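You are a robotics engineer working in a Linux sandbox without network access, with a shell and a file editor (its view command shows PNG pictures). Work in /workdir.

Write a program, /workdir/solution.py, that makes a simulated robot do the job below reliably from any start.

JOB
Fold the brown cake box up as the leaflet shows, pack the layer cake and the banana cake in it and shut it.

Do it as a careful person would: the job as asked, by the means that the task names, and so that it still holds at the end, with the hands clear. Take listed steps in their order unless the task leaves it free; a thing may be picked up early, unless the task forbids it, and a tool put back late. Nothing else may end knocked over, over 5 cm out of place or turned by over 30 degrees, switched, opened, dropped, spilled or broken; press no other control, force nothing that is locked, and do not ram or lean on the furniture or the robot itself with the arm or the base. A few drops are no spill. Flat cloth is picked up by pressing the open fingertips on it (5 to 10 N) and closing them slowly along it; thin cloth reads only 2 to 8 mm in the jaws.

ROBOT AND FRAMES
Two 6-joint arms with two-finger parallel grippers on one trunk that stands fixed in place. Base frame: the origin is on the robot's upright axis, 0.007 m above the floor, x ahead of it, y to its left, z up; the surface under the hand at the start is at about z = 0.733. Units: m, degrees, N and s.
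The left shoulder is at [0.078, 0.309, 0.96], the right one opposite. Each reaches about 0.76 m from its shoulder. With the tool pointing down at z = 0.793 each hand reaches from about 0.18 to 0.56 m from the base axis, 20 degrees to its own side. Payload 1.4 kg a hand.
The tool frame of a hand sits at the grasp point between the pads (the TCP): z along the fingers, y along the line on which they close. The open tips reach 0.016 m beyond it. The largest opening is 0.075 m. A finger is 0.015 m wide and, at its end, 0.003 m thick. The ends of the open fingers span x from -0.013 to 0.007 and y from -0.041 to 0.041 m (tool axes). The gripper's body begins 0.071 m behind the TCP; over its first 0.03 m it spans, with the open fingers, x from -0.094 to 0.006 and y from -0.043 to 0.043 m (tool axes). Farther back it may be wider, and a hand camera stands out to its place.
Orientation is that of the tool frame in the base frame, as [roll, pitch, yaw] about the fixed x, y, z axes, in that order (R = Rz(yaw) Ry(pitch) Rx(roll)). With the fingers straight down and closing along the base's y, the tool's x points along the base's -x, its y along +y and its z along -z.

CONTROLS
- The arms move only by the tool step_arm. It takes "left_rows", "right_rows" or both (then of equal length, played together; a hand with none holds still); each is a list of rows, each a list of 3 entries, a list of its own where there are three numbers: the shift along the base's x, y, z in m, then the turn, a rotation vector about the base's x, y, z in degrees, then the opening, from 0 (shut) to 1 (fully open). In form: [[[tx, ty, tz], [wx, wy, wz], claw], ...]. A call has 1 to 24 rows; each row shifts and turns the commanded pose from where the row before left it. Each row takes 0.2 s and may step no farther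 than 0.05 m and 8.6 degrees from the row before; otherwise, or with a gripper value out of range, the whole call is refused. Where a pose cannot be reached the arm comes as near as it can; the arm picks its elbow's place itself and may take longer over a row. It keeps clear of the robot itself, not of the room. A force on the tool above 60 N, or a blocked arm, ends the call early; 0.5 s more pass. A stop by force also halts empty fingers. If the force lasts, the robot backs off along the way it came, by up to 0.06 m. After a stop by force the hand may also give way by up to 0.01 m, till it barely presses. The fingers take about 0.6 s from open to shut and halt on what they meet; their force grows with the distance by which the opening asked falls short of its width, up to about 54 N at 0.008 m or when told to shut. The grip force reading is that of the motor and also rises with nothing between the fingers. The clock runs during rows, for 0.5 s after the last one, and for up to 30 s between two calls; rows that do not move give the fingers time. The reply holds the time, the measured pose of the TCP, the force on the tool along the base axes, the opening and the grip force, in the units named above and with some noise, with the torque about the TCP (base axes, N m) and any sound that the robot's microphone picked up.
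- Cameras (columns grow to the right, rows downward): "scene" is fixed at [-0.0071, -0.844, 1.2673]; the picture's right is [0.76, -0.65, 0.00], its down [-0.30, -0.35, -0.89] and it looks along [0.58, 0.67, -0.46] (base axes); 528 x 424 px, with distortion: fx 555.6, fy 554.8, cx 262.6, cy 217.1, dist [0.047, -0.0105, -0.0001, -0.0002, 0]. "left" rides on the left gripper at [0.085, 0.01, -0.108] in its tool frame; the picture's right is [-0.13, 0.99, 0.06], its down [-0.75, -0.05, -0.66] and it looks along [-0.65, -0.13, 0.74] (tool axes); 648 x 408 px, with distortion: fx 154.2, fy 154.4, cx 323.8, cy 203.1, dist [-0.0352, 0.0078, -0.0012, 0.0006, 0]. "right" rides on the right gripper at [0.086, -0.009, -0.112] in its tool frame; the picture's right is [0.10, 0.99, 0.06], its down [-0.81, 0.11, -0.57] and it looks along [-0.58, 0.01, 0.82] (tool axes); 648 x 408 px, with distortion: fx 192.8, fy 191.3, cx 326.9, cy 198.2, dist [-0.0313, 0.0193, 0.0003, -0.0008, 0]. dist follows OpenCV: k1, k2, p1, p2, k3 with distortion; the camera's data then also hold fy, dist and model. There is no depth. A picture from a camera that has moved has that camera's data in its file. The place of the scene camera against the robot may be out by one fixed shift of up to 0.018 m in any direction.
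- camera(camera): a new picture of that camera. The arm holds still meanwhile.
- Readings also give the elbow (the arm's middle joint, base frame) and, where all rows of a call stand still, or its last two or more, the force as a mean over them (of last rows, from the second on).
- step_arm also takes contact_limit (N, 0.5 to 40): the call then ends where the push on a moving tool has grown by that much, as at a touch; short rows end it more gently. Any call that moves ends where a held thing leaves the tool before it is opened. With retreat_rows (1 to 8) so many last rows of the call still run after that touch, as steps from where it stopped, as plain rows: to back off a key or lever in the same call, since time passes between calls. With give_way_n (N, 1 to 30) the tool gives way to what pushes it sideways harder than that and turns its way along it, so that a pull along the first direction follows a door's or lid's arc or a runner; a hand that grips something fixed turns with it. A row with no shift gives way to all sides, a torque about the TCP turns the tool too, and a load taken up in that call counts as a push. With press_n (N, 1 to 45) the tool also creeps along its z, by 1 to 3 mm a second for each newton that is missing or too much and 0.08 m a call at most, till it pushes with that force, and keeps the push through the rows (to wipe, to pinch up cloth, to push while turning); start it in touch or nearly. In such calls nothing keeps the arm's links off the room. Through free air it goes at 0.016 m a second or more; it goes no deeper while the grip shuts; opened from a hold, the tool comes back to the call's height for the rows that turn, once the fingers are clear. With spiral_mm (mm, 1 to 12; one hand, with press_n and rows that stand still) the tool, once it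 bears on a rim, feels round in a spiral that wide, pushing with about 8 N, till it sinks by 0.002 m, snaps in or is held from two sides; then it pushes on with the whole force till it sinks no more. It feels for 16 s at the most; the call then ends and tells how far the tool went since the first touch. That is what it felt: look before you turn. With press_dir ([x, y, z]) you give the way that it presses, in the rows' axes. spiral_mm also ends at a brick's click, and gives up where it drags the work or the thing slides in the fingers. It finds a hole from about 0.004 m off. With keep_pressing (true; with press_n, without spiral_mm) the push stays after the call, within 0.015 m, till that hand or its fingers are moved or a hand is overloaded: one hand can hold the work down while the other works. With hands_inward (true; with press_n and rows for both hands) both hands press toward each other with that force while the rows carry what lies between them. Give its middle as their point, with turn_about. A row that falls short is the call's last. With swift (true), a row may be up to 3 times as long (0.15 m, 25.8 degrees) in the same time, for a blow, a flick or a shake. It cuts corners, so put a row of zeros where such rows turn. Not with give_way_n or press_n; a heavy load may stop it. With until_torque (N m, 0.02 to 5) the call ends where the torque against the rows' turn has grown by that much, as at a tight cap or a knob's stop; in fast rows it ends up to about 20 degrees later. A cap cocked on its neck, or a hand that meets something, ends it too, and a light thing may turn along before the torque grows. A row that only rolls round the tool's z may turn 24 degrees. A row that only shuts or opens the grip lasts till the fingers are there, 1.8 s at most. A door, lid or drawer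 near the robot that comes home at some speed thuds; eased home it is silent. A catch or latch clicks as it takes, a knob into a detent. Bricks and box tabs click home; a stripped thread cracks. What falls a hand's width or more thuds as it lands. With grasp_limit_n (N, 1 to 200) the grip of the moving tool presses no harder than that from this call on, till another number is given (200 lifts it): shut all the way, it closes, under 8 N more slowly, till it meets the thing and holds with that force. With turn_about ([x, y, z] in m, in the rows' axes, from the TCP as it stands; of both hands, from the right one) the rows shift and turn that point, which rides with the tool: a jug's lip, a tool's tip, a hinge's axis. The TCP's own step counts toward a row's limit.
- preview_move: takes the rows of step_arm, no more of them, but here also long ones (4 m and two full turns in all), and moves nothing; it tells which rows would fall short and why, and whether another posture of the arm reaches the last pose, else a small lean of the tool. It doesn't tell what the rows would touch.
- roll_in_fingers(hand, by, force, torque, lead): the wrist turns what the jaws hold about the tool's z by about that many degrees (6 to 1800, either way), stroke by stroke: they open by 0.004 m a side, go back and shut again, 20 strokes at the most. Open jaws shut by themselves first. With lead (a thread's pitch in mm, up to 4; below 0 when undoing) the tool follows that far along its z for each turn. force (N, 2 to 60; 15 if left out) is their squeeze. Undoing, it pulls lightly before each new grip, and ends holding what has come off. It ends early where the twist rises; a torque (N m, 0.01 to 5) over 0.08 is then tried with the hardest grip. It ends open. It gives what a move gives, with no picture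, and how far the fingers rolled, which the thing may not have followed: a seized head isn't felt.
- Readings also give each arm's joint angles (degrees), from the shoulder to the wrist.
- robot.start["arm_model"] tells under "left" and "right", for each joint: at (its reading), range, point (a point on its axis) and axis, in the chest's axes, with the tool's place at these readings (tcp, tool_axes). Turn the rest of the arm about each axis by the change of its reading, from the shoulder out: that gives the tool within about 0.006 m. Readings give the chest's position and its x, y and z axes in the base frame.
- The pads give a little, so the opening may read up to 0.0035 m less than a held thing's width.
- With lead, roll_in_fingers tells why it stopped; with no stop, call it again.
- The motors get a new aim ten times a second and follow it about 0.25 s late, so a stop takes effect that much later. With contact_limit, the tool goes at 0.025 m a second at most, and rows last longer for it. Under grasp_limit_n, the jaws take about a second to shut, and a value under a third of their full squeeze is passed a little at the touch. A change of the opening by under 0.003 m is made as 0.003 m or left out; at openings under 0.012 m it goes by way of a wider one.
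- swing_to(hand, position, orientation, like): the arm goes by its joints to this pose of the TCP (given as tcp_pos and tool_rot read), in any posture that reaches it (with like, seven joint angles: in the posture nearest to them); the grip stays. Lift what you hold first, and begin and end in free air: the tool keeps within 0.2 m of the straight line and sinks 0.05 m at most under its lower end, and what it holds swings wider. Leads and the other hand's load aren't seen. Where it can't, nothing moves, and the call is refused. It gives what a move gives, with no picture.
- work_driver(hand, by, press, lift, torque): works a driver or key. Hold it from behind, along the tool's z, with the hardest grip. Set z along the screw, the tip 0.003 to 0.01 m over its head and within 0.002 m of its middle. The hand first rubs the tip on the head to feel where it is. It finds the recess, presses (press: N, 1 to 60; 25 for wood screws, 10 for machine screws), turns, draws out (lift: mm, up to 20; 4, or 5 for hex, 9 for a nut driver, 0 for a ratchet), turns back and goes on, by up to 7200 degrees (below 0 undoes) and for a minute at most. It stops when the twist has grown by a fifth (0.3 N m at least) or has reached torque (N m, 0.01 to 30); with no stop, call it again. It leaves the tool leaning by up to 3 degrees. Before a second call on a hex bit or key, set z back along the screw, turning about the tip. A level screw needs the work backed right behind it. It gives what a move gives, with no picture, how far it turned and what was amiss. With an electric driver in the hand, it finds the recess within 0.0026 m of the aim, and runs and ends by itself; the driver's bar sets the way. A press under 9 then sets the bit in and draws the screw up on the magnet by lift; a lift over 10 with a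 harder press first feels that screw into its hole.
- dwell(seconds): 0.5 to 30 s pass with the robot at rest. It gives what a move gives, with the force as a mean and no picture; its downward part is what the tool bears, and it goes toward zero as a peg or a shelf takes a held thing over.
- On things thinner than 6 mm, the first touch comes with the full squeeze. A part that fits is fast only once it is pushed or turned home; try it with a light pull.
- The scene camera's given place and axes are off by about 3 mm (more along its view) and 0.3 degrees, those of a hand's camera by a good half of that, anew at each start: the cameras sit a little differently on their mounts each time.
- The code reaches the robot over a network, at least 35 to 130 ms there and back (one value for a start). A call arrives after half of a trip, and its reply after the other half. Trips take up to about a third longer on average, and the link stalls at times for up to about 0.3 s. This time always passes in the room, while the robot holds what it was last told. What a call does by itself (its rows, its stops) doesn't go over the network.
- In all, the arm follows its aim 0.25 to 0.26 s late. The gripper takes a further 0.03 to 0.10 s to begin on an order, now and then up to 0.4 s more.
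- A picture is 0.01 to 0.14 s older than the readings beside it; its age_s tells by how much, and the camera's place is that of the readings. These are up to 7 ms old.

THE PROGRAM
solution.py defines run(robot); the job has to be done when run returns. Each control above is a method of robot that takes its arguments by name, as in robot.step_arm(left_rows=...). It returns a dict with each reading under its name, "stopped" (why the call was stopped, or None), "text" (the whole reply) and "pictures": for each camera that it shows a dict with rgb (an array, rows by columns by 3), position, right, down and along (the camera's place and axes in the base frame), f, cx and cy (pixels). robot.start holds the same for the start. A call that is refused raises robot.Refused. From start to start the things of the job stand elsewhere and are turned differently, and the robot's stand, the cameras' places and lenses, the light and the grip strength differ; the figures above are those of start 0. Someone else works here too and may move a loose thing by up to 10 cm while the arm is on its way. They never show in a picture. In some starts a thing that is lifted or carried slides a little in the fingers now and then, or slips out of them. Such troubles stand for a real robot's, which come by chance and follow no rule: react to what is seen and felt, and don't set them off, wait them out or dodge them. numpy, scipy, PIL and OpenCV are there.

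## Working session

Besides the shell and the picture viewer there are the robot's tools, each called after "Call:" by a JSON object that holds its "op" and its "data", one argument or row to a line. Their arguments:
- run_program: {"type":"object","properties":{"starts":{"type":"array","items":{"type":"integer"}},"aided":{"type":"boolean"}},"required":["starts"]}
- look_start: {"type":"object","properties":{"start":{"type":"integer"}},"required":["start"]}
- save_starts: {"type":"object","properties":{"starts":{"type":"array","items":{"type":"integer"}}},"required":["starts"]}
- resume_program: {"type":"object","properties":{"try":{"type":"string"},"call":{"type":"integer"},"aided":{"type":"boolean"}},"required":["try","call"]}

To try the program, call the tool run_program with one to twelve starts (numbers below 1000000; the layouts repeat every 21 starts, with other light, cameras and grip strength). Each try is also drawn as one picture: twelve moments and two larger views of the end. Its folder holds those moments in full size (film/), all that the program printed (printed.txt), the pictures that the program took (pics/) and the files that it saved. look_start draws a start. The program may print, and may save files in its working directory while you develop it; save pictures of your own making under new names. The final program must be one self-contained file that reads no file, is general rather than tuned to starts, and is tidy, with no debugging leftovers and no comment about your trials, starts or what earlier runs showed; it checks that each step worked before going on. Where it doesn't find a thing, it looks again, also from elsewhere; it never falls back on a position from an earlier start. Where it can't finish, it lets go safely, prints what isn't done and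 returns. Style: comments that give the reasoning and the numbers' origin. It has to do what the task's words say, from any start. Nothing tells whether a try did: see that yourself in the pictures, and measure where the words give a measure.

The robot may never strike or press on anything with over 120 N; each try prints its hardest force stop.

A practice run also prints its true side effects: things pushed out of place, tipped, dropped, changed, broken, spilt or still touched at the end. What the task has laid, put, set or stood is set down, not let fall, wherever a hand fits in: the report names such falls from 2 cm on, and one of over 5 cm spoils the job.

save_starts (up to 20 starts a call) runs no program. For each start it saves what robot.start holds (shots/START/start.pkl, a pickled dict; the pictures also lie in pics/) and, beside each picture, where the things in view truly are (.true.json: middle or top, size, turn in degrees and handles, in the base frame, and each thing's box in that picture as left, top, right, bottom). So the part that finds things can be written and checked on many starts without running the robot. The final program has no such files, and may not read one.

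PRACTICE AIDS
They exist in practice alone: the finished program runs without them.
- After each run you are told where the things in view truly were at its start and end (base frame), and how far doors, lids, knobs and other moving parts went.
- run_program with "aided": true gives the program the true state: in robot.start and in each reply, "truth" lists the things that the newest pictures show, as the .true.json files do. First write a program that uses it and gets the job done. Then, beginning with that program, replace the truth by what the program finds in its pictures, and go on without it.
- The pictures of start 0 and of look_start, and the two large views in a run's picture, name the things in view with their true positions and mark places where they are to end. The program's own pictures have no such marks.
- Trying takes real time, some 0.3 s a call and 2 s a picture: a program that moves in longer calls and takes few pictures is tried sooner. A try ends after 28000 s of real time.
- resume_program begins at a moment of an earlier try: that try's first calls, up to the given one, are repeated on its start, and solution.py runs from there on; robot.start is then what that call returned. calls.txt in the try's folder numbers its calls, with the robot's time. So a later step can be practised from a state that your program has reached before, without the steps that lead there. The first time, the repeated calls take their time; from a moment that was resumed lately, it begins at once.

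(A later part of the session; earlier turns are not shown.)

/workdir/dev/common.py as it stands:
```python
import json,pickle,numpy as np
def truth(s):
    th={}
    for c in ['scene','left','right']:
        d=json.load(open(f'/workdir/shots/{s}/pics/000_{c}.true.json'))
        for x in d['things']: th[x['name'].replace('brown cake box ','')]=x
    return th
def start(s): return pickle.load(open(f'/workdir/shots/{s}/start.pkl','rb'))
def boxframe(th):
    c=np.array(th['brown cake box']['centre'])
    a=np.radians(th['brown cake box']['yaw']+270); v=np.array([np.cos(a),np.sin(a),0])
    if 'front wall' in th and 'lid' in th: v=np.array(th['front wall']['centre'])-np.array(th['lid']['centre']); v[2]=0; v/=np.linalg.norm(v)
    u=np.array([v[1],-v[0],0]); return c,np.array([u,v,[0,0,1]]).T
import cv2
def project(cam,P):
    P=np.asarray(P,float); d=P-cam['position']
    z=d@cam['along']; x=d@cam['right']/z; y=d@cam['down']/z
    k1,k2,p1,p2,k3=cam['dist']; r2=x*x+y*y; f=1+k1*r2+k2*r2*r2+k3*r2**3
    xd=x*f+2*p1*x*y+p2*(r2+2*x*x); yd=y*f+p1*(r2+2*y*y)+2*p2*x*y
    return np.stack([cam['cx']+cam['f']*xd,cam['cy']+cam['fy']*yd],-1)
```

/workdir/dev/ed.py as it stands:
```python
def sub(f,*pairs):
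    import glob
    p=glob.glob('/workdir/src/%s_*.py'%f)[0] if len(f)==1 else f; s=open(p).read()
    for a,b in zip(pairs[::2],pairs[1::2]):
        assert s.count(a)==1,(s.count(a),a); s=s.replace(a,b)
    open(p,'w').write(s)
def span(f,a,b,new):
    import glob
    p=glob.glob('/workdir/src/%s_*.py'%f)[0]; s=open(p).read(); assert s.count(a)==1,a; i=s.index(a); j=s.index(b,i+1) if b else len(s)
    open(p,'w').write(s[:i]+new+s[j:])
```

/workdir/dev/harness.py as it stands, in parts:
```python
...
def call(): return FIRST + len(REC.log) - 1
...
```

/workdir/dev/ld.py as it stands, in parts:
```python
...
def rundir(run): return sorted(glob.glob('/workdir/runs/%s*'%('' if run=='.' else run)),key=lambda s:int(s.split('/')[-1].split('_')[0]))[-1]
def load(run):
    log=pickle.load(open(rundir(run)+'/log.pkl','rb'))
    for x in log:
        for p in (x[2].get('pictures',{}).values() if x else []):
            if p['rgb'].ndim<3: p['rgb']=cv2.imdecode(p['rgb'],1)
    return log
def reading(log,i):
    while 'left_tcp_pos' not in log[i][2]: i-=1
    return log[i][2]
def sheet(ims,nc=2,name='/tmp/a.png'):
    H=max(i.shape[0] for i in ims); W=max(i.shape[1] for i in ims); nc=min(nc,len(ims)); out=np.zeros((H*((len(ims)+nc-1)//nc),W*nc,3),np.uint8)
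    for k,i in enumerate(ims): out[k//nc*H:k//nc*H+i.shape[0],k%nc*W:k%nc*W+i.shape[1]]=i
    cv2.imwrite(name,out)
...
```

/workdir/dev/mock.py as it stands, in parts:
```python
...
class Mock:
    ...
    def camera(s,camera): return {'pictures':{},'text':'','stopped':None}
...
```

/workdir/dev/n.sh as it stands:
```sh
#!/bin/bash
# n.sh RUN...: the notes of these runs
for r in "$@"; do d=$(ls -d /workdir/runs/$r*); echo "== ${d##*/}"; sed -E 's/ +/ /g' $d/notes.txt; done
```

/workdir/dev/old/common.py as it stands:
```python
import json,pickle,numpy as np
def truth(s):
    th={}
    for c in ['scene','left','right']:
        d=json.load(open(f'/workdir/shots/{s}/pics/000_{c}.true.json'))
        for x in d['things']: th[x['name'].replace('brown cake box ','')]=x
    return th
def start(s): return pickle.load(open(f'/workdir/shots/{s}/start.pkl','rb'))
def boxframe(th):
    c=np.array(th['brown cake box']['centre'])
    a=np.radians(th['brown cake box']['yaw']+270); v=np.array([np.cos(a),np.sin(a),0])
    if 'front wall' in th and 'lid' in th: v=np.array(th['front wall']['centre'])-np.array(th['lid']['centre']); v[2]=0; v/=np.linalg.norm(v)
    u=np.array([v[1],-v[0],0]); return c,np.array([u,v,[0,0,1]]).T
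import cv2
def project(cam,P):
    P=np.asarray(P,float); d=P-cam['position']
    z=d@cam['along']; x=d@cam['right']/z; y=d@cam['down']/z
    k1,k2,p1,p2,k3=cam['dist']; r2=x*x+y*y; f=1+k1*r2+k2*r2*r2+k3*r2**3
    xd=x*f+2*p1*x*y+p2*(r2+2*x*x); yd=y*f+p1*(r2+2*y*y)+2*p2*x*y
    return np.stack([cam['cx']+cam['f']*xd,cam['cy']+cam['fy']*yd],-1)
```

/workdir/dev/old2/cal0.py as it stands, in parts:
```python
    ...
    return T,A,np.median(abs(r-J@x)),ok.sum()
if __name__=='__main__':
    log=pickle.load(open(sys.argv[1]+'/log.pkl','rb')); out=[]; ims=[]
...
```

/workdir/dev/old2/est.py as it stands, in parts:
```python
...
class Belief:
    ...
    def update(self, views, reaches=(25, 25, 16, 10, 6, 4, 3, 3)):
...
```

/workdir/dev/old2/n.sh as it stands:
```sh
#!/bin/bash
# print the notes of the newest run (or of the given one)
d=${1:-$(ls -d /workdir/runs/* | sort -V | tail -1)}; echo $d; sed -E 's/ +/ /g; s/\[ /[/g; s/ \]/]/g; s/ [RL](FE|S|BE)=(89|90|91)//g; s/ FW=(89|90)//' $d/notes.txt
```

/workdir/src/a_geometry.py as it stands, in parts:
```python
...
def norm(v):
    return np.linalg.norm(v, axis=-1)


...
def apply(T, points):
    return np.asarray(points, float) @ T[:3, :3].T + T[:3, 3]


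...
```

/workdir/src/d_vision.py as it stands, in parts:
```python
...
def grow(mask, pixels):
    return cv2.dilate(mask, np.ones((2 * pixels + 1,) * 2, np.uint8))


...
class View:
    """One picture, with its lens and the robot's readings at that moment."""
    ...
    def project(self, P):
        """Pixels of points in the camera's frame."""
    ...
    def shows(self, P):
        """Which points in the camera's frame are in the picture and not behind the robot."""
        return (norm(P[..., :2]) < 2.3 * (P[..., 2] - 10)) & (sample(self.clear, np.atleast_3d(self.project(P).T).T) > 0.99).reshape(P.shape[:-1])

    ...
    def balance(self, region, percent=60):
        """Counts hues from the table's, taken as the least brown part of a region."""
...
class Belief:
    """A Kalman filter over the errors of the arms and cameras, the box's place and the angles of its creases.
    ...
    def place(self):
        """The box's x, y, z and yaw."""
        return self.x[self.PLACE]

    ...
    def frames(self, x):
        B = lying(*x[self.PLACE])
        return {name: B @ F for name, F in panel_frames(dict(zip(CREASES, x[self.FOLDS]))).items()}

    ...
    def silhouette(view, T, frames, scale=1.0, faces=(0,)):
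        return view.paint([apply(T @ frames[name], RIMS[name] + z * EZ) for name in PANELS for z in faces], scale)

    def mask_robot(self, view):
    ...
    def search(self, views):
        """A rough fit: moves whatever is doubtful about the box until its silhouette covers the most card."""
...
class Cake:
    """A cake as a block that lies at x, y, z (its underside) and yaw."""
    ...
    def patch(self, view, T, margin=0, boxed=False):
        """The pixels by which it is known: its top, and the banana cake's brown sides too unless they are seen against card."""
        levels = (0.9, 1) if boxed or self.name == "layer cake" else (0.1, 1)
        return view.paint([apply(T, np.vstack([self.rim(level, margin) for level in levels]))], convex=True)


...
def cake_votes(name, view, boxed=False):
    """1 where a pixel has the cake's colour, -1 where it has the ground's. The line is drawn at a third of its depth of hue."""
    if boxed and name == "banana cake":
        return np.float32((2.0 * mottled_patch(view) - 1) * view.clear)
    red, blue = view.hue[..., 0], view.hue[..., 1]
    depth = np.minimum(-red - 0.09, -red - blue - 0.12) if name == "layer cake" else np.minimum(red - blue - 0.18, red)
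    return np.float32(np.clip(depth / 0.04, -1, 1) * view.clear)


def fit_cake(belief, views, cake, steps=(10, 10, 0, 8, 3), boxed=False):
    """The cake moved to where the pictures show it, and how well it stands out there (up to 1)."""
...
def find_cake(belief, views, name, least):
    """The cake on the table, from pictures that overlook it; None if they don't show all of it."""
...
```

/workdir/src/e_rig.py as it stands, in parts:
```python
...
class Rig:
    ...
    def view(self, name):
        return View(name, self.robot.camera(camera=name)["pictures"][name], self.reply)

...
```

```bash
cd /workdir/dev; cat t_survey.py ld.py pic.py ov.py | cut -c1-260; ./py ov.py 064_start14:39 064_start14:41 064_start16:39 064_start16:41
```

```text
from ld import *
def vis(n,T,pts):
    st=start(n); v=View('left',st['pictures']['left'],st); b=Belief(); 
    rel=inv(read_pose('left',st))@v.read
    lumps=[apply(inv(rel),s) for s in hand_shapes(75)]
    h=v.paint([l[l[:,2]>25] for l in lumps],convex=True); h[[0,-1]],h[:,[0,-1]]=1,1; v.clear=np.float32(1-grow(h,3))
    return [v.shows(apply(inv(t@rel),pts)) for t in T], v.lens['f']
def P(x,y,yaw,h=200,pitch=0):
    p=np.array([x,y,737.+h]); T=pose(rot(EZ,bearing(*(p-foot('left'))[:2]))@rot(EY,-pitch)@rot(EZ,yaw)@DOWN,p); print((x,y,yaw),round(room(solve('left',T))),end=' '); return T
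pts=np.mgrid[760:320:-30,400:-20:-15,768:769][...,0].transpose(1,2,0).astype(float)
fs=[start(n)['pictures']['left']['f'] for n in range(40)]; print(np.sort(fs).round())
T=[P(*a) for a in eval(sys.argv[1])]; print()
out=[]
for n in (np.argmin(fs),np.argsort(fs)[20],np.argmax(fs)):
    s,f=vis(n,T,pts); out.append([''.join('%x'%sum(int(k[i,j])<<m for m,k in enumerate(s)) for j in range(pts.shape[1])).replace('0','.') for i in range(len(pts))])
for i,r in enumerate(zip(*out)): print(int(pts[i,0,0]),*r)
import glob,pickle,json,sys,time
for f in sorted(glob.glob('/workdir/src/[a-y]_*.py')): exec(compile(open(f).read(),f,'exec'))
np.set_printoptions(precision=1,suppress=True,linewidth=200)
def rundir(run): return sorted(glob.glob('/workdir/runs/%s*'%('' if run=='.' else run)),key=lambda s:int(s.split('/')[-1].split('_')[0]))[-1]
def load(run):
    log=pickle.load(open(rundir(run)+'/log.pkl','rb'))
    for x in log:
        for p in (x[2].get('pictures',{}).values() if x else []):
            if p['rgb'].ndim<3: p['rgb']=cv2.imdecode(p['rgb'],1)
    return log
def reading(log,i):
    while 'left_tcp_pos' not in log[i][2]: i-=1
    return log[i][2]
def sheet(ims,nc=2,name='/tmp/a.png'):
    H=max(i.shape[0] for i in ims); W=max(i.shape[1] for i in ims); nc=min(nc,len(ims)); out=np.zeros((H*((len(ims)+nc-1)//nc),W*nc,3),np.uint8)
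    for k,i in enumerate(ims): out[k//nc*H:k//nc*H+i.shape[0],k%nc*W:k%nc*W+i.shape[1]]=i
    cv2.imwrite(name,out)
from common import truth,start,boxframe
import common
TK = {'near side':'right side','far side':'left side','near front ear':'right front ear','far front ear':'left front ear','near back ear':'right back ear','far back ear':'left back ear',
      'front':'front wall','top':'wall top','inner':'inner wall','back':'back wall','lid':'lid','near wing':'right lid wing','far wing':'left lid wing','flap':'lid flap'}
def tplace(th):
    b = th['brown cake box']; yaw = (b['yaw'] + 360) % 360 - 180
    pts = [(np.array(th[k]['pivot']) - b['centre'], a) for k, a in (('left side', 0), ('front wall', 90), ('right side', 180), ('back wall', 270)) if k in th]
    d = [((bearing(p[0], p[1]) - a - yaw + 180) % 360 - 180) for p, a in pts]
    return np.r_[np.array(b['centre']) * 1000, yaw + np.clip(np.sum(d) / (len(d) + 1),-.5,.5)]
def overlay(b,v,label=''):
    im=np.clip(v.rgb[...,::-1]*(0.55+0.45*v.clear[...,None]),0,255).astype(np.uint8).copy(); T=inv(b.camera(v)); fr=b.frames(b.x)
    for n in PANELS: cv2.polylines(im,[np.int32(16*v.project(apply(T@fr[n],RIMS[n])))],True,(255,120,0),1,cv2.LINE_AA,4)
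    for p in b.outline(v,T,fr)[2]: cv2.circle(im,tuple(np.int32(16*p)),16,(0,255,0),-1,cv2.LINE_AA,4)
    if v.name!='scene': im=im[::-1,::-1].copy()
    cv2.putText(im,label,(4,16),0,0.55,(0,255,255),2); return im
"""pic.py RUN name[:x0,y0,x1,y1] ... : montage of a run's pictures (hand pictures upright) to /tmp/a.png"""
import sys,glob,cv2,numpy as np
d=sorted(glob.glob('/workdir/runs/%s*'%(sys.argv[1] if sys.argv[1]!='.' else '')),key=lambda s:int(s.split('/')[-1].split('_')[0]))[-1]
ims=[]
from ld import load; log=load(sys.argv[1])
for a in sys.argv[2:]:
    n,*c=a.split(':')
    if n[0]=='f': f='film'; im=cv2.imread(glob.glob(d+'/film/%s_*.png'%n[1:])[0])
    else:
        i=int(n.rstrip('lrs')); want=n[-1] if n[-1] in 'lrs' else 'lrs'
        while not [k for k in log[i][2]['pictures'] if k[0] in want]: i+=1
        f=[k for k in log[i][2]['pictures'] if k[0] in want][0]; im=log[i][2]['pictures'][f]['rgb'][...,::-1]; n='%d %s'%(i,f)
    if 'left' in f or 'right' in f: im=im[::-1,::-1]
    if c: x0,y0,x1,y1=map(int,c[0].split(',')); im=im[y0:y1,x0:x1]
    s=min(600/im.shape[1],430/im.shape[0]); im=cv2.resize(im,None,fx=s,fy=s,interpolation=cv2.INTER_CUBIC)
    cv2.putText(im,n,(4,16),0,0.55,(0,255,255),2); ims.append(im)
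H=max(i.shape[0] for i in ims); W=max(i.shape[1] for i in ims); nc=min(len(ims),2 if len(ims)<=4 else 3)
out=np.zeros((H*((len(ims)+nc-1)//nc),W*nc,3),np.uint8)
for k,i in enumerate(ims): out[k//nc*H:k//nc*H+i.shape[0],k%nc*W:k%nc*W+i.shape[1]]=i
cv2.imwrite('/tmp/a.png',out)
"""ov.py RUN:CALL[s] ...: refits a look and draws it"""
from ld import *
ims=[]; cache={}
for a in sys.argv[1:]:
    run,c=a.split(':'); both=c.endswith('s'); c=int(c.rstrip('s'))
    if run not in cache: cache[run]=load(run),pickle.load(open(rundir(run)+'/states.pkl','rb'))[1]
    L,K=cache[run]; vs=[]
    for i in (c-1,c):
        n=list(L[i][2]['pictures'])[0]; vs.append(View(n,L[i][2]['pictures'][n],reading(L,i)))
    b,sh=Belief(*K[c]).jostled(10).fitted(vs); print(c,np.round(sh,2)*100,b.place,*[round(a) for k,a in b.folds.items()])
    ims+=[overlay(b,v,str(c)) for v in vs[:1+both]]
sheet(ims)Traceback (most recent call last):
  File "/workdir/dev/ov.py", line 9, in <module>
    n=list(L[i][2]['pictures'])[0]; vs.append(View(n,L[i][2]['pictures'][n],reading(L,i)))
      ~~~~~~~~~~~~~~~~~~~~~~~~~^^^
IndexError: list index out of range
```

View /tmp/a.png

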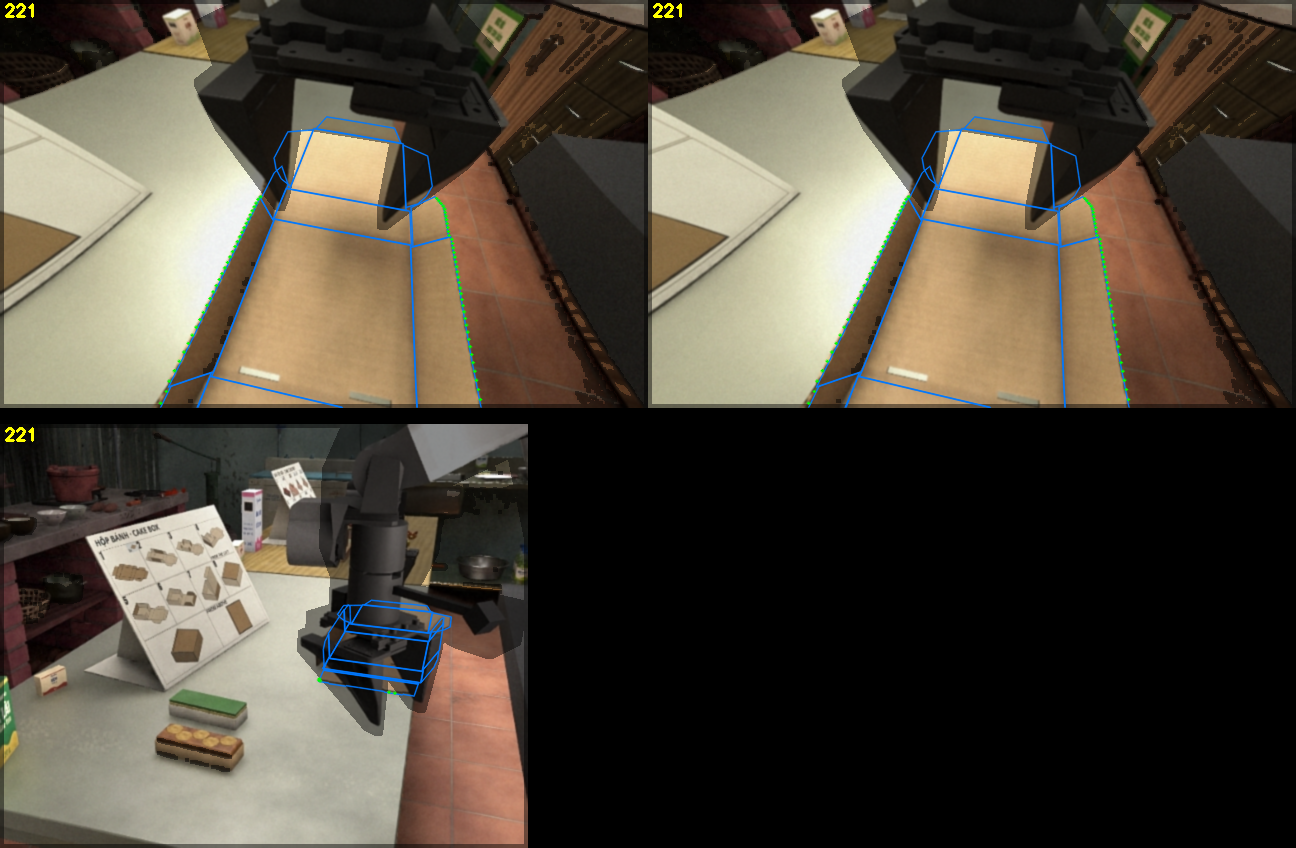

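```bash
cd /workdir/dev; cat t_cake.py | cut -c1-240; cat > cv.py <<'E'
"""cv.py RUN name call...: survey pictures with the cake's votes and fit"""
from ld import *
run=sys.argv[1]; name=[n for n in CAKES if n[0]==sys.argv[2][0]][0]; calls=list(map(int,sys.argv[3:]))
L=load(run); K=pickle.load(open(rundir(run)+'/states.pkl','rb'))[1]
b=Belief(*K[min(k for k in K if k>=calls[-1])]); vs=[]
th={}
for x in L[:calls[-1]+1]:
    if x: th.update({t['name']:t for t in x[2].get('truth',[])})
for i in calls:
    n=list(L[i][2]['pictures'])[0]; vs.append(View(n,L[i][2]['pictures'][n],reading(L,i)))
c=find_cake(b,vs,name,-1); c,q=fit_cake(b,vs,c)
shown=np.any([v.shows(apply(inv(b.camera(v)),c.rim())) for v in vs],0)
print(c.numbers,q,shown.mean(),th.get(name,{}).get('centre'),th.get(name,{}).get('yaw'))
ims=[]
for v in vs:
    im=np.clip(v.rgb[...,::-1]*(0.55+0.45*v.clear[...,None]),0,255).astype(np.uint8).copy(); T=inv(b.camera(v))
    vo=cake_votes(name,v); cs=cv2.findContours(np.uint8(vo>0),cv2.RETR_LIST,cv2.CHAIN_APPROX_NONE)[0]; cv2.drawContours(im,cs,-1,(255,0,255),1)
    cv2.polylines(im,[np.int32(16*v.project(apply(T,c.rim())))],True,(255,120,0),1,cv2.LINE_AA,4)
    p=c.patch(v,T)*v.clear>0; print(p.sum(), np.round(100*np.median(v.hue[p],0)) if p.any() else '', np.median(v.rgb[p],0) if p.any() else '')
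    ims.append(im[::-1,::-1] if v.name!='scene' else im)
sheet(ims)
E
./py cv.py 064_start14 l 37 39 41 44
```

```text
from ld import *
for s in range(40):
    st=start(s); th=truth(s); c,R=boxframe(th); t=np.r_[c*1000,bearing(*R[:2,0])]
    vs=[View(n,st['pictures'][n],st) for n in ('scene','right','left')]
    b=find_blank(vs); t0=time.time(); o=[]
    for n in CAKES:
        k=find_cake(b,vs,n); T=th[n]
        o.append(k and '%.0f %.0f %.0f'%(*(k.numbers[:2]-np.array(T['centre'][:2])*1e3-(b.place-t)[:2]),(k.numbers[3]-T['yaw']+90)%180-90))
    print(s,o,end=' ')
print(time.time()-t0)
[477.5 -12.5 741.1 -12.   90.2] 0.71405506 0.8333333333333334 [0.476, -0.013, 0.758] -19.0
957 [-13. -21.] [199.8 214.  154.4]
0  
210 [-41. -41.] [140.5 180.2  98.6]
0  
```

View /tmp/a.png

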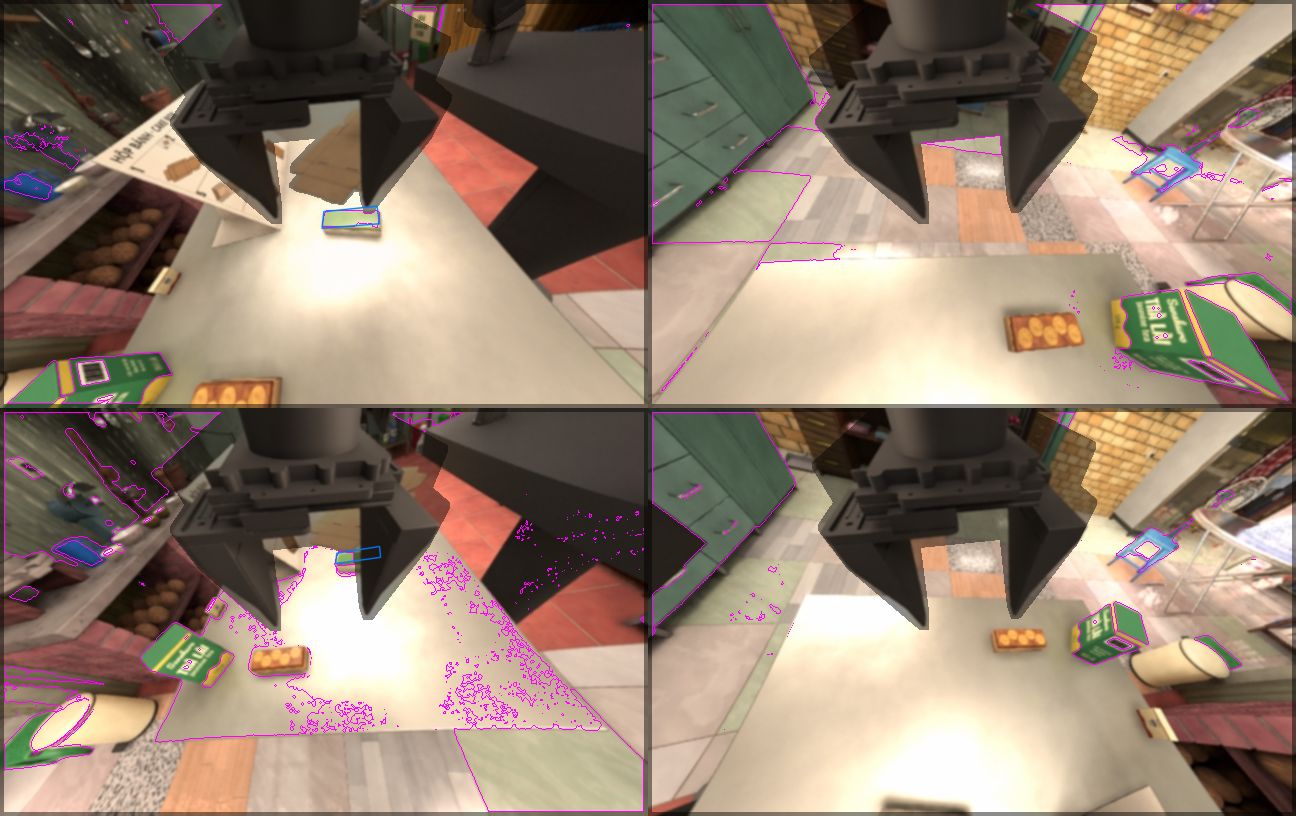

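```bash
cd /workdir/dev; ./py cv.py 064_start16 l 37 39 41 44 47 49
```

```text
[ 455.    27.5  746.8 -148.5   84.2] 0.077540785 1.0 [0.436, 0.025, 0.763] -148.0
1223 [-4. -8.] [215.  208.9 182.8]
0  
87 [-10. -27.] [154.7 170.2 124.1]
2377 [ -9. -11.] [207.8 205.8 173.2]
152 [-25. -36.] [120.5 146.9  93.6]
2233 [-13. -14.] [167.7 172.7 138.6]
```

View /tmp/a.png

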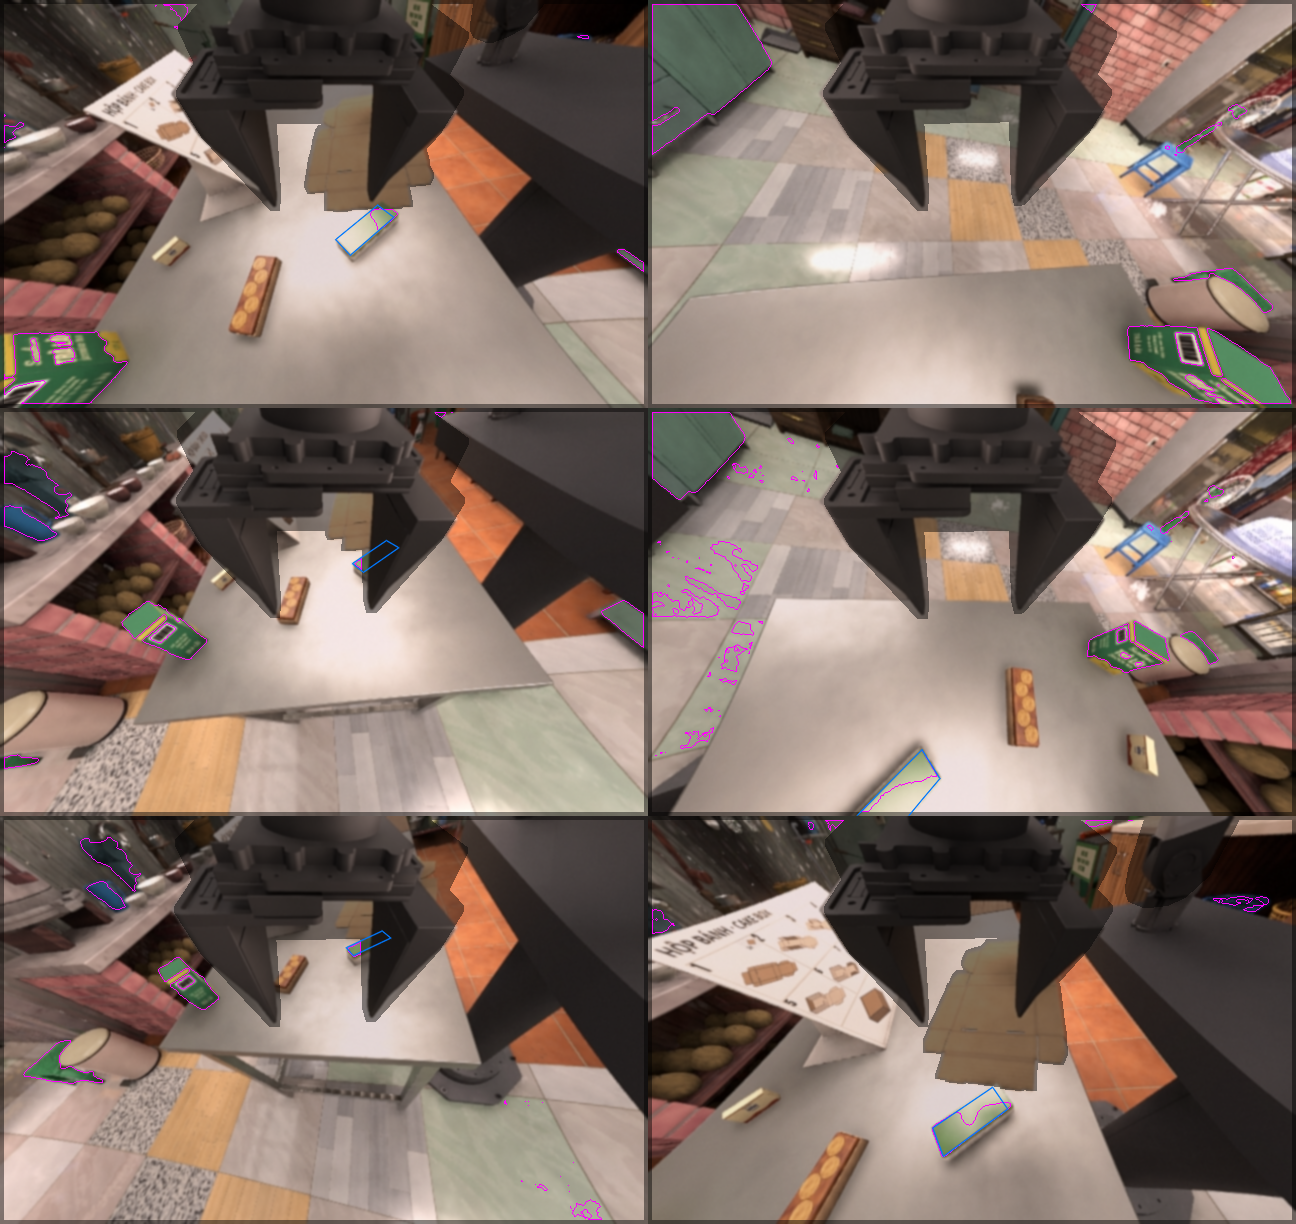

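```bash
cd /workdir/dev; cat > t_gl.py <<'E'
from ld import *
import re,os
data=[]
for d in sorted(glob.glob('/workdir/runs/0[3-6]*')):
    run=d.split('/')[-1]
    if not os.path.exists(d+'/states.pkl') or not os.path.exists(d+'/notes.txt'): continue
    t=open(d+'/notes.txt').read(); m=re.search(r'cal [\d,]* off (\S+)',t)
    if not m: continue
    off=np.array(list(map(float,m[1].split(','))))
    try: S,K=pickle.load(open(d+'/states.pkl','rb'))
    except Exception: continue
    L=load(run); th={}
    for i,x in enumerate(L):
        th.update({t['name']:t for t in x[2].get('truth',[])})
        if i>35 and x[0]=='camera' and 'left' in x[2]['pictures']:
            ks=[k for k in K if k>=i]
            if not ks or len(K[min(ks)][0])!=len(Belief.SIGMA): continue
            r=reading(L,i)
            data.append(dict(run=run,call=i,b=K[min(ks)],pic={k:(cv2.imencode('.png',v)[1] if k=='rgb' else v) for k,v in x[2]['pictures']['left'].items()},reply={k:v for k,v in r.items() if k not in('pictures','truth')},off=off,th={n:th.get(n) for n in CAKES+('brown cake box',)}))
    print(run,len(data),end='; ')
pickle.dump(data,open('/tmp/cakeviews.pkl','wb'))
E
./py t_gl.py
```

```text
043_start0 21; 043_start5 42; 043_start7 49; 044_start0 56; 044_start5 99; 044_start7 113; 047_start0 121; 047_start1 131; 047_start2 139; 047_start3 147; 047_start4 181; 047_start6 223; 050_start1 226; 050_start4 228; 050_start5 230; 050_start7 232; 051_start0 269; 051_start1 307; 051_start2 333; 051_start3 353; 051_start6 359; 055_start0 394; 055_start3 419; 055_start5 442; 055_start6 453; 055_start8 497; 055_start9 521; 062_start0 550; 062_start10 584; 062_start11 614; 062_start12 638; 062_start13 666; 062_start6 677; 064_start14 696; 064_start15 717; 064_start16 723; 064_start17 744; 064_start6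 797; 
```

```bash
cd /workdir/dev; cat > t_gl2.py <<'E'
from ld import *
D=pickle.load(open('/tmp/cakeviews.pkl','rb'))
def mk(d):
    v=View('left',dict(d['pic'],rgb=cv2.imdecode(d['pic']['rgb'],1)),d['reply']); b=Belief(*d['b']); return b,v
def true_cake(d,b,name):
    t=d['th'][name]
    return t and Cake(name,*(1000*np.array(t['centre'][:2])+d['off'][:2]),b.place[2]-CARD/2,t['yaw'])
if __name__=='__main__':
  for name in CAKES:
    IN,OUTS=[],[]
    for d in D[::2]:
        b,v=mk(d); c=true_cake(d,b,name)
        if not c or norm(np.subtract(d['th'][name]['centre'],d['th']['brown cake box']['centre']))<0.12: continue
        T=inv(b.camera(v)); b.mask_robot(v); v.clear*=1-grow(b.silhouette(v,T,b.frames(b.x)),2)
        if v.shows(apply(T,c.rim())).mean()<0.7: continue
        ring=c.patch(v,T,50)-c.patch(v,T,15); v.balance(ring,100)
        p=c.patch(v,T,-7)*v.clear>0; r=(c.patch(v,T,55)-c.patch(v,T,35))*v.clear>0
        if p.sum()<60 or r.sum()<60: continue
        light=v.rgb[...,1]; rs=np.random.default_rng(0)
        for m,o in ((p,IN),(r,OUTS)):
            a=np.c_[light[m],v.hue[m]]; o.append(a[rs.integers(0,len(a),200)])
    print(name,len(IN))
    for nm,A in (('cake',np.vstack(IN)),('table',np.vstack(OUTS))):
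        for lo in range(0,256,24):
            a=A[(A[:,0]>=lo)&(A[:,0]<lo+24)]
            if len(a)>30: print(nm,lo,len(a),'red',*np.percentile(100*a[:,1],(5,25,50,75,95)).round().astype(int),' blue',*np.percentile(100*a[:,2],(5,25,50,75,95)).round().astype(int),' sum',*np.percentile(100*(a[:,1]*(1 if name[0]=='l' else -1)+a[:,2]),(5,25,50,75,95)).round().astype(int))
E
./py t_gl2.py
```

```text
layer cake 196
cake 48 567 red -40 -35 -30 -19 -1  blue -65 -60 -53 -46 -29  sum -97 -90 -81 -71 -44
cake 72 2025 red -47 -40 -35 -26 1  blue -64 -54 -45 -37 -26  sum -107 -92 -79 -64 -39
cake 96 7438 red -50 -44 -38 -33 -7  blue -65 -55 -49 -42 -26  sum -112 -98 -87 -76 -34
cake 120 13409 red -47 -43 -40 -34 -19  blue -66 -56 -49 -42 -27  sum -111 -99 -89 -77 -46
cake 144 8089 red -48 -42 -32 -22 -12  blue -57 -51 -41 -30 -15  sum -104 -92 -72 -52 -28
cake 168 4126 red -40 -21 -14 -11 -8  blue -47 -27 -19 -15 -8  sum -87 -47 -33 -27 -17
cake 192 2624 red -19 -11 -9 -7 -6  blue -24 -16 -13 -11 -6  sum -36 -28 -22 -19 -13
cake 216 798 red -14 -8 -6 -4 -3  blue -27 -17 -12 -10 -8  sum -36 -26 -19 -16 -13
cake 240 116 red -8 -3 -2 2 6  blue -22 -19 -9 -6 -2  sum -25 -20 -12 -2 -1
table 24 193 red 2 10 22 42 52  blue -59 -36 -24 -7 5  sum -20 -8 -1 8 44
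table 48 618 red 0 12 22 37 48  blue -47 -32 -21 -6 2  sum -16 -7 -2 4 44
table 72 1282 red -1 0 4 23 47  blue -44 -21 -5 -1 0  sum -15 -3 -1 1 41
table 96 3252 red -1 0 0 1 23  blue -26 -3 -1 0 2  sum -6 -2 0 1 3
table 120 5478 red -2 -1 0 1 5  blue -6 -1 0 1 2  sum -4 -1 0 1 3
table 144 6784 red -1 0 0 1 2  blue -3 -1 0 1 2  sum -3 -1 0 1 2
table 168 6644 red -1 0 0 1 3  blue -2 -1 0 1 2  sum -2 -1 0 1 2
table 192 6065 red -1 0 0 0 2  blue -2 0 0 1 5  sum -1 0 0 1 4
table 216 4263 red -2 -1 0 0 5  blue -2 0 1 2 5  sum -1 0 1 2 4
table 240 4613 red -7 -3 0 0 3  blue -2 0 2 6 13  sum -1 0 1 3 11
banana cake 186
cake 24 565 red 32 39 43 49 56  blue -80 -56 -45 -37 -27  sum -127 -104 -89 -78 -62
cake 48 2778 red 17 31 38 44 52  blue -58 -45 -37 -29 -21  sum -103 -87 -76 -63 -40
cake 72 7022 red 17 29 37 44 50  blue -57 -42 -34 -27 -19  sum -97 -84 -73 -59 -41
cake 96 7655 red 18 25 32 37 45  blue -61 -46 -34 -24 -15  sum -94 -81 -69 -53 -38
cake 120 8210 red 16 22 25 30 35  blue -66 -55 -46 -30 -12  sum -95 -82 -72 -56 -33
cake 144 7002 red 16 20 23 27 31  blue -64 -54 -47 -33 -15  sum -91 -79 -70 -55 -32
cake 168 2664 red 13 16 19 23 32  blue -63 -48 -34 -22 -10  sum -86 -73 -54 -37 -24
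cake 192 867 red 5 13 15 18 28  blue -47 -31 -21 -14 -1  sum -70 -48 -36 -27 -6
cake 216 377 red 1 8 12 17 26  blue -37 -27 -15 -9 0  sum -62 -42 -27 -18 -1
cake 240 60 red 0 5 9 13 15  blue -21 -19 -12 -6 2  sum -36 -31 -21 -11 2
table 24 54 red 2 4 5 6 10  blue -7 -1 1 2 5  sum -16 -6 -4 -2 0
table 48 139 red -37 0 1 4 11  blue -45 -10 -3 -1 1  sum -41 -12 -4 -2 1
table 72 1243 red -29 0 1 2 36  blue -40 -4 -1 1 2  sum -62 -5 -2 0 3
table 96 3552 red -12 0 0 1 11  blue -34 -3 -1 1 2  sum -36 -3 -1 0 3
table 120 6946 red -2 -1 0 1 4  blue -16 -2 0 0 2  sum -10 -2 0 1 2
table 144 7583 red -2 -1 0 1 2  blue -4 -1 0 1 2  sum -4 -1 0 1 3
table 168 5757 red -2 0 0 1 2  blue -3 -1 0 1 2  sum -4 -1 0 1 3
table 192 4795 red -1 0 0 1 3  blue -3 -1 0 1 2  sum -5 -1 0 1 3
table 216 3501 red -3 -1 0 1 4  blue -2 0 1 2 5  sum -6 -1 1 3 8
table 240 3630 red -7 -2 -1 1 6  blue -2 0 4 7 14  sum -4 0 3 11 19
```

```bash
cd /workdir/dev; cat > t_gl3.py <<'E'
from t_gl2 import *
import t_gl2, ld
from multiprocessing import Pool
def new_votes(name, view, boxed=False):
    red, blue = view.hue[..., 0], view.hue[..., 1]
    fade = np.interp(view.rgb[..., 1], (130, 230), (1, 0.3))
    depth = np.minimum(-red - A * fade, -red - blue - B * fade) if name == "layer cake" else np.minimum(red - blue - 0.06 - 0.14 * fade, red)
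    return np.float32(np.clip(depth / (0.04 * fade), -1, 1) * view.clear)
old=ld.cake_votes
def one(d):
    global A,B
    o=[]
    for name in CAKES:
        b,v=mk(d); c=true_cake(d,b,name)
        if not c or norm(np.subtract(d['th'][name]['centre'],d['th']['brown cake box']['centre']))<0.12: continue
        T=inv(b.camera(v)); b.mask_robot(v)
        if v.shows(apply(T,c.rim())).mean()<0.9 or c.patch(v,T).sum()<500: continue
        r=[]
        for f,A,B in ((old,0,0),(new_votes,.08,.2),(new_votes,.1,.25),(new_votes,.13,.3))[:4 if name[0]=='l' else 2]:
            ld.cake_votes=f; k,q=fit_cake(b,[v],Cake(name,*c.numbers+(4,-4,0,3,0))); e=apply(inv(c.frame),k.frame[:3,3])
            r.append([q*100,abs(e[0]),abs(e[1]),abs(k.numbers[3]-c.numbers[3]),k.size[0]-1000*max(d['th'][name]['size'])])
        o.append((name,d['run'],d['call'],r))
    return o
R=sum(Pool(2).map(one,D),[])
for name in CAKES:
    X=np.array([r[3] for r in R if r[0]==name]); print(name,len(X))
    for j in range(X.shape[1]): print('q',np.percentile(X[:,j,0],(2,10,50)),'along',np.percentile(X[:,j,1],(50,90,98)),'across',np.percentile(X[:,j,2],(50,90,98)),'yaw',np.percentile(X[:,j,3],(50,90,98)),'len',np.percentile(X[:,j,4],(2,10,50,90,98)))
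    print([(r[1],r[2],round(r[3][1][0])) for r in R if r[0]==name and r[3][1][0]<55])
E
time ./py t_gl3.py
```

```text
layer cake 304
q [-100.    33.5   88.2] along [ 3.  14.5 88.7] across [  1.7   7.2 111.9] yaw [ 1.   3.  29.3] len [-69.7 -12.2  -3.7   0.6   4.3]
q [37.  74.9 89.7] along [ 2.5  8.5 16.7] across [1.8 4.4 8.3] yaw [1. 2. 4.] len [-8.9 -6.7 -2.7  1.5  4.3]
q [30.2 70.4 89. ] along [ 2.7  9.1 16.8] across [ 1.8  4.7 11.6] yaw [1. 2. 5.] len [-10.6  -7.8  -3.2   1.3   4.3]
q [24.5 57.3 86.5] along [ 2.8  9.5 27. ] across [ 1.9  4.5 13.2] yaw [1.  2.5 5.5] len [-15.   -9.1  -4.    0.6   4.3]
[('043_start0', 66, 9), ('043_start0', 77, 42), ('043_start0', 97, 48), ('051_start3', 52, 39), ('055_start8', 294, 52), ('055_start8', 506, 41), ('055_start8', 929, 43), ('064_start14', 49, 55), ('064_start14', 131, 17), ('064_start6', 876, 40), ('064_start6', 892, 37), ('064_start6', 909, 34), ('064_start6', 924, 16), ('064_start6', 939, 1), ('064_start6', 951, 15)]
banana cake 297
q [67.2 84.2 92.1] along [2.2 5.7 9.6] across [2.4 5.4 8.2] yaw [1.  2.  4.5] len [-8.  -6.8 -2.9  1.4  5.1]
q [67.3 83.9 91.9] along [ 2.2  6.1 10.3] across [2.4 5.4 8.2] yaw [1.  2.  4.5] len [-8.7 -6.8 -3.2  1.4  4.3]
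[('062_start13', 104, 30), ('064_start14', 106, -7), ('064_start14', 123, 6)]
real	0m44.173s
user	1m19.193s
sys	0m6.598s
```

```bash
cd /workdir/dev; python3 - <<'E'
import sys; sys.path.insert(0,'/workdir/dev')
from ed import *
sub('d', """    depth = np.minimum(-red - 0.09, -red - blue - 0.12) if name == "layer cake" else np.minimum(red - blue - 0.18, red)
    return np.float32(np.clip(depth / 0.04, -1, 1) * view.clear)""", """    fade = np.interp(view.rgb[..., 1], (130, 230), (1, 0.3))  # the share of its hue that a glossy top keeps in glare
    green, brown = np.minimum(-red - 0.08 * fade, -red - blue - 0.2 * fade), np.minimum(red - blue - 0.06 - 0.14 * fade, red)
    return np.float32(np.clip((green if name == "layer cake" else brown) / (0.04 * fade), -1, 1) * view.clear)""",
"at a third of its depth of hue","at a quarter of its depth of hue")
E
cat > cw.py <<'E'
"""cw.py name RUN:call ...: single pictures with the cake's votes, fit (blue) and truth (yellow)"""
from t_gl2 import *
name=[n for n in CAKES if n[0]==sys.argv[1][0]][0]; ims=[]
for a in sys.argv[2:]:
    d=[d for d in D if '%s:%d'%(d['run'],d['call'])==a][0]; b,v=mk(d); t=true_cake(d,b,name); c,q=fit_cake(b,[v],t); T=inv(b.camera(v))
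    im=np.clip(v.rgb[...,::-1]*(0.55+0.45*v.clear[...,None]),0,255).astype(np.uint8).copy()
    cv2.drawContours(im,cv2.findContours(np.uint8(cake_votes(name,v)>0),cv2.RETR_LIST,cv2.CHAIN_APPROX_NONE)[0],-1,(255,0,255),1)
    for k,col in ((c,(255,120,0)),(t,(0,255,255))): cv2.polylines(im,[np.int32(16*v.project(apply(T,k.rim())))],True,col,1,cv2.LINE_AA,4)
    im=im[::-1,::-1].copy(); cv2.putText(im,'%s q%.2f'%(a,q),(4,16),0,0.55,(0,255,255),2); ims.append(im)
sheet(ims)
E
./py cw.py l 064_start6:876 064_start6:924 064_start14:131 055_start8:506; ./n.sh 064_start6 | tail -3 | cut -c1-1500
```

```text
[849] hold_front: {817 right hand out of reach, : row 14 (row 14: the arm would meet the other arm; short by 0.004 m and 1.0 degrees)} (LI=16 FL=102) lift_by_flap: LI=3 FL=65 <824 90,94 3,0,0 BA~10> push_lid: BA=7 LI=18 () stand_back_wall: <845 95,96 0,-1,0> BA=41 LI=6 #6 done
[969] <852 89,99 0,1,0> <852 lay q0 -188,-149,2> <860 lay q81 34,-14,-1> UPSET( carry_cake@864) <869 92,99 2,0,0> <869 lay q0 -173,-142,-22> <876 lay q39 8,-5,0> UPSET( carry_cake@879) <884 84,98 2,0,-1> <884 lay q0 -169,-153,-5> <892 lay q36 4,-5,-2> UPSET( carry_cake@895) <900 74,99 0,-1,0> <900 lay q0 -167,-141,-13> <904 no lay> <909 lay q34 9,-5,0> UPSET( carry_cake@912) <917 90,99 0,1,1> <917 lay q0 -163,-150,-5> <924 lay q19 16,-10,2> UPSET( carry_cake@927) <932 93,99 -1,0,1> <932 lay q0 -169,-133,-22> <939 lay q-3 16,-12,6> UPSET( carry_cake@939) <944 91,99 0,0,0> <944 lay q-1 -179,-128,-34> <951 lay q11 14,-9,4> UPSET( carry_cake@954) <959 90,99 -1,-1,0> <959 lay q0 -164,-147,-14> <967 lay q0 -22,-1,-3> UPSET( carry_cake@967) FAILED the layer cake does not get into the box box482,9,739,0
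[981] END cpu 59
```

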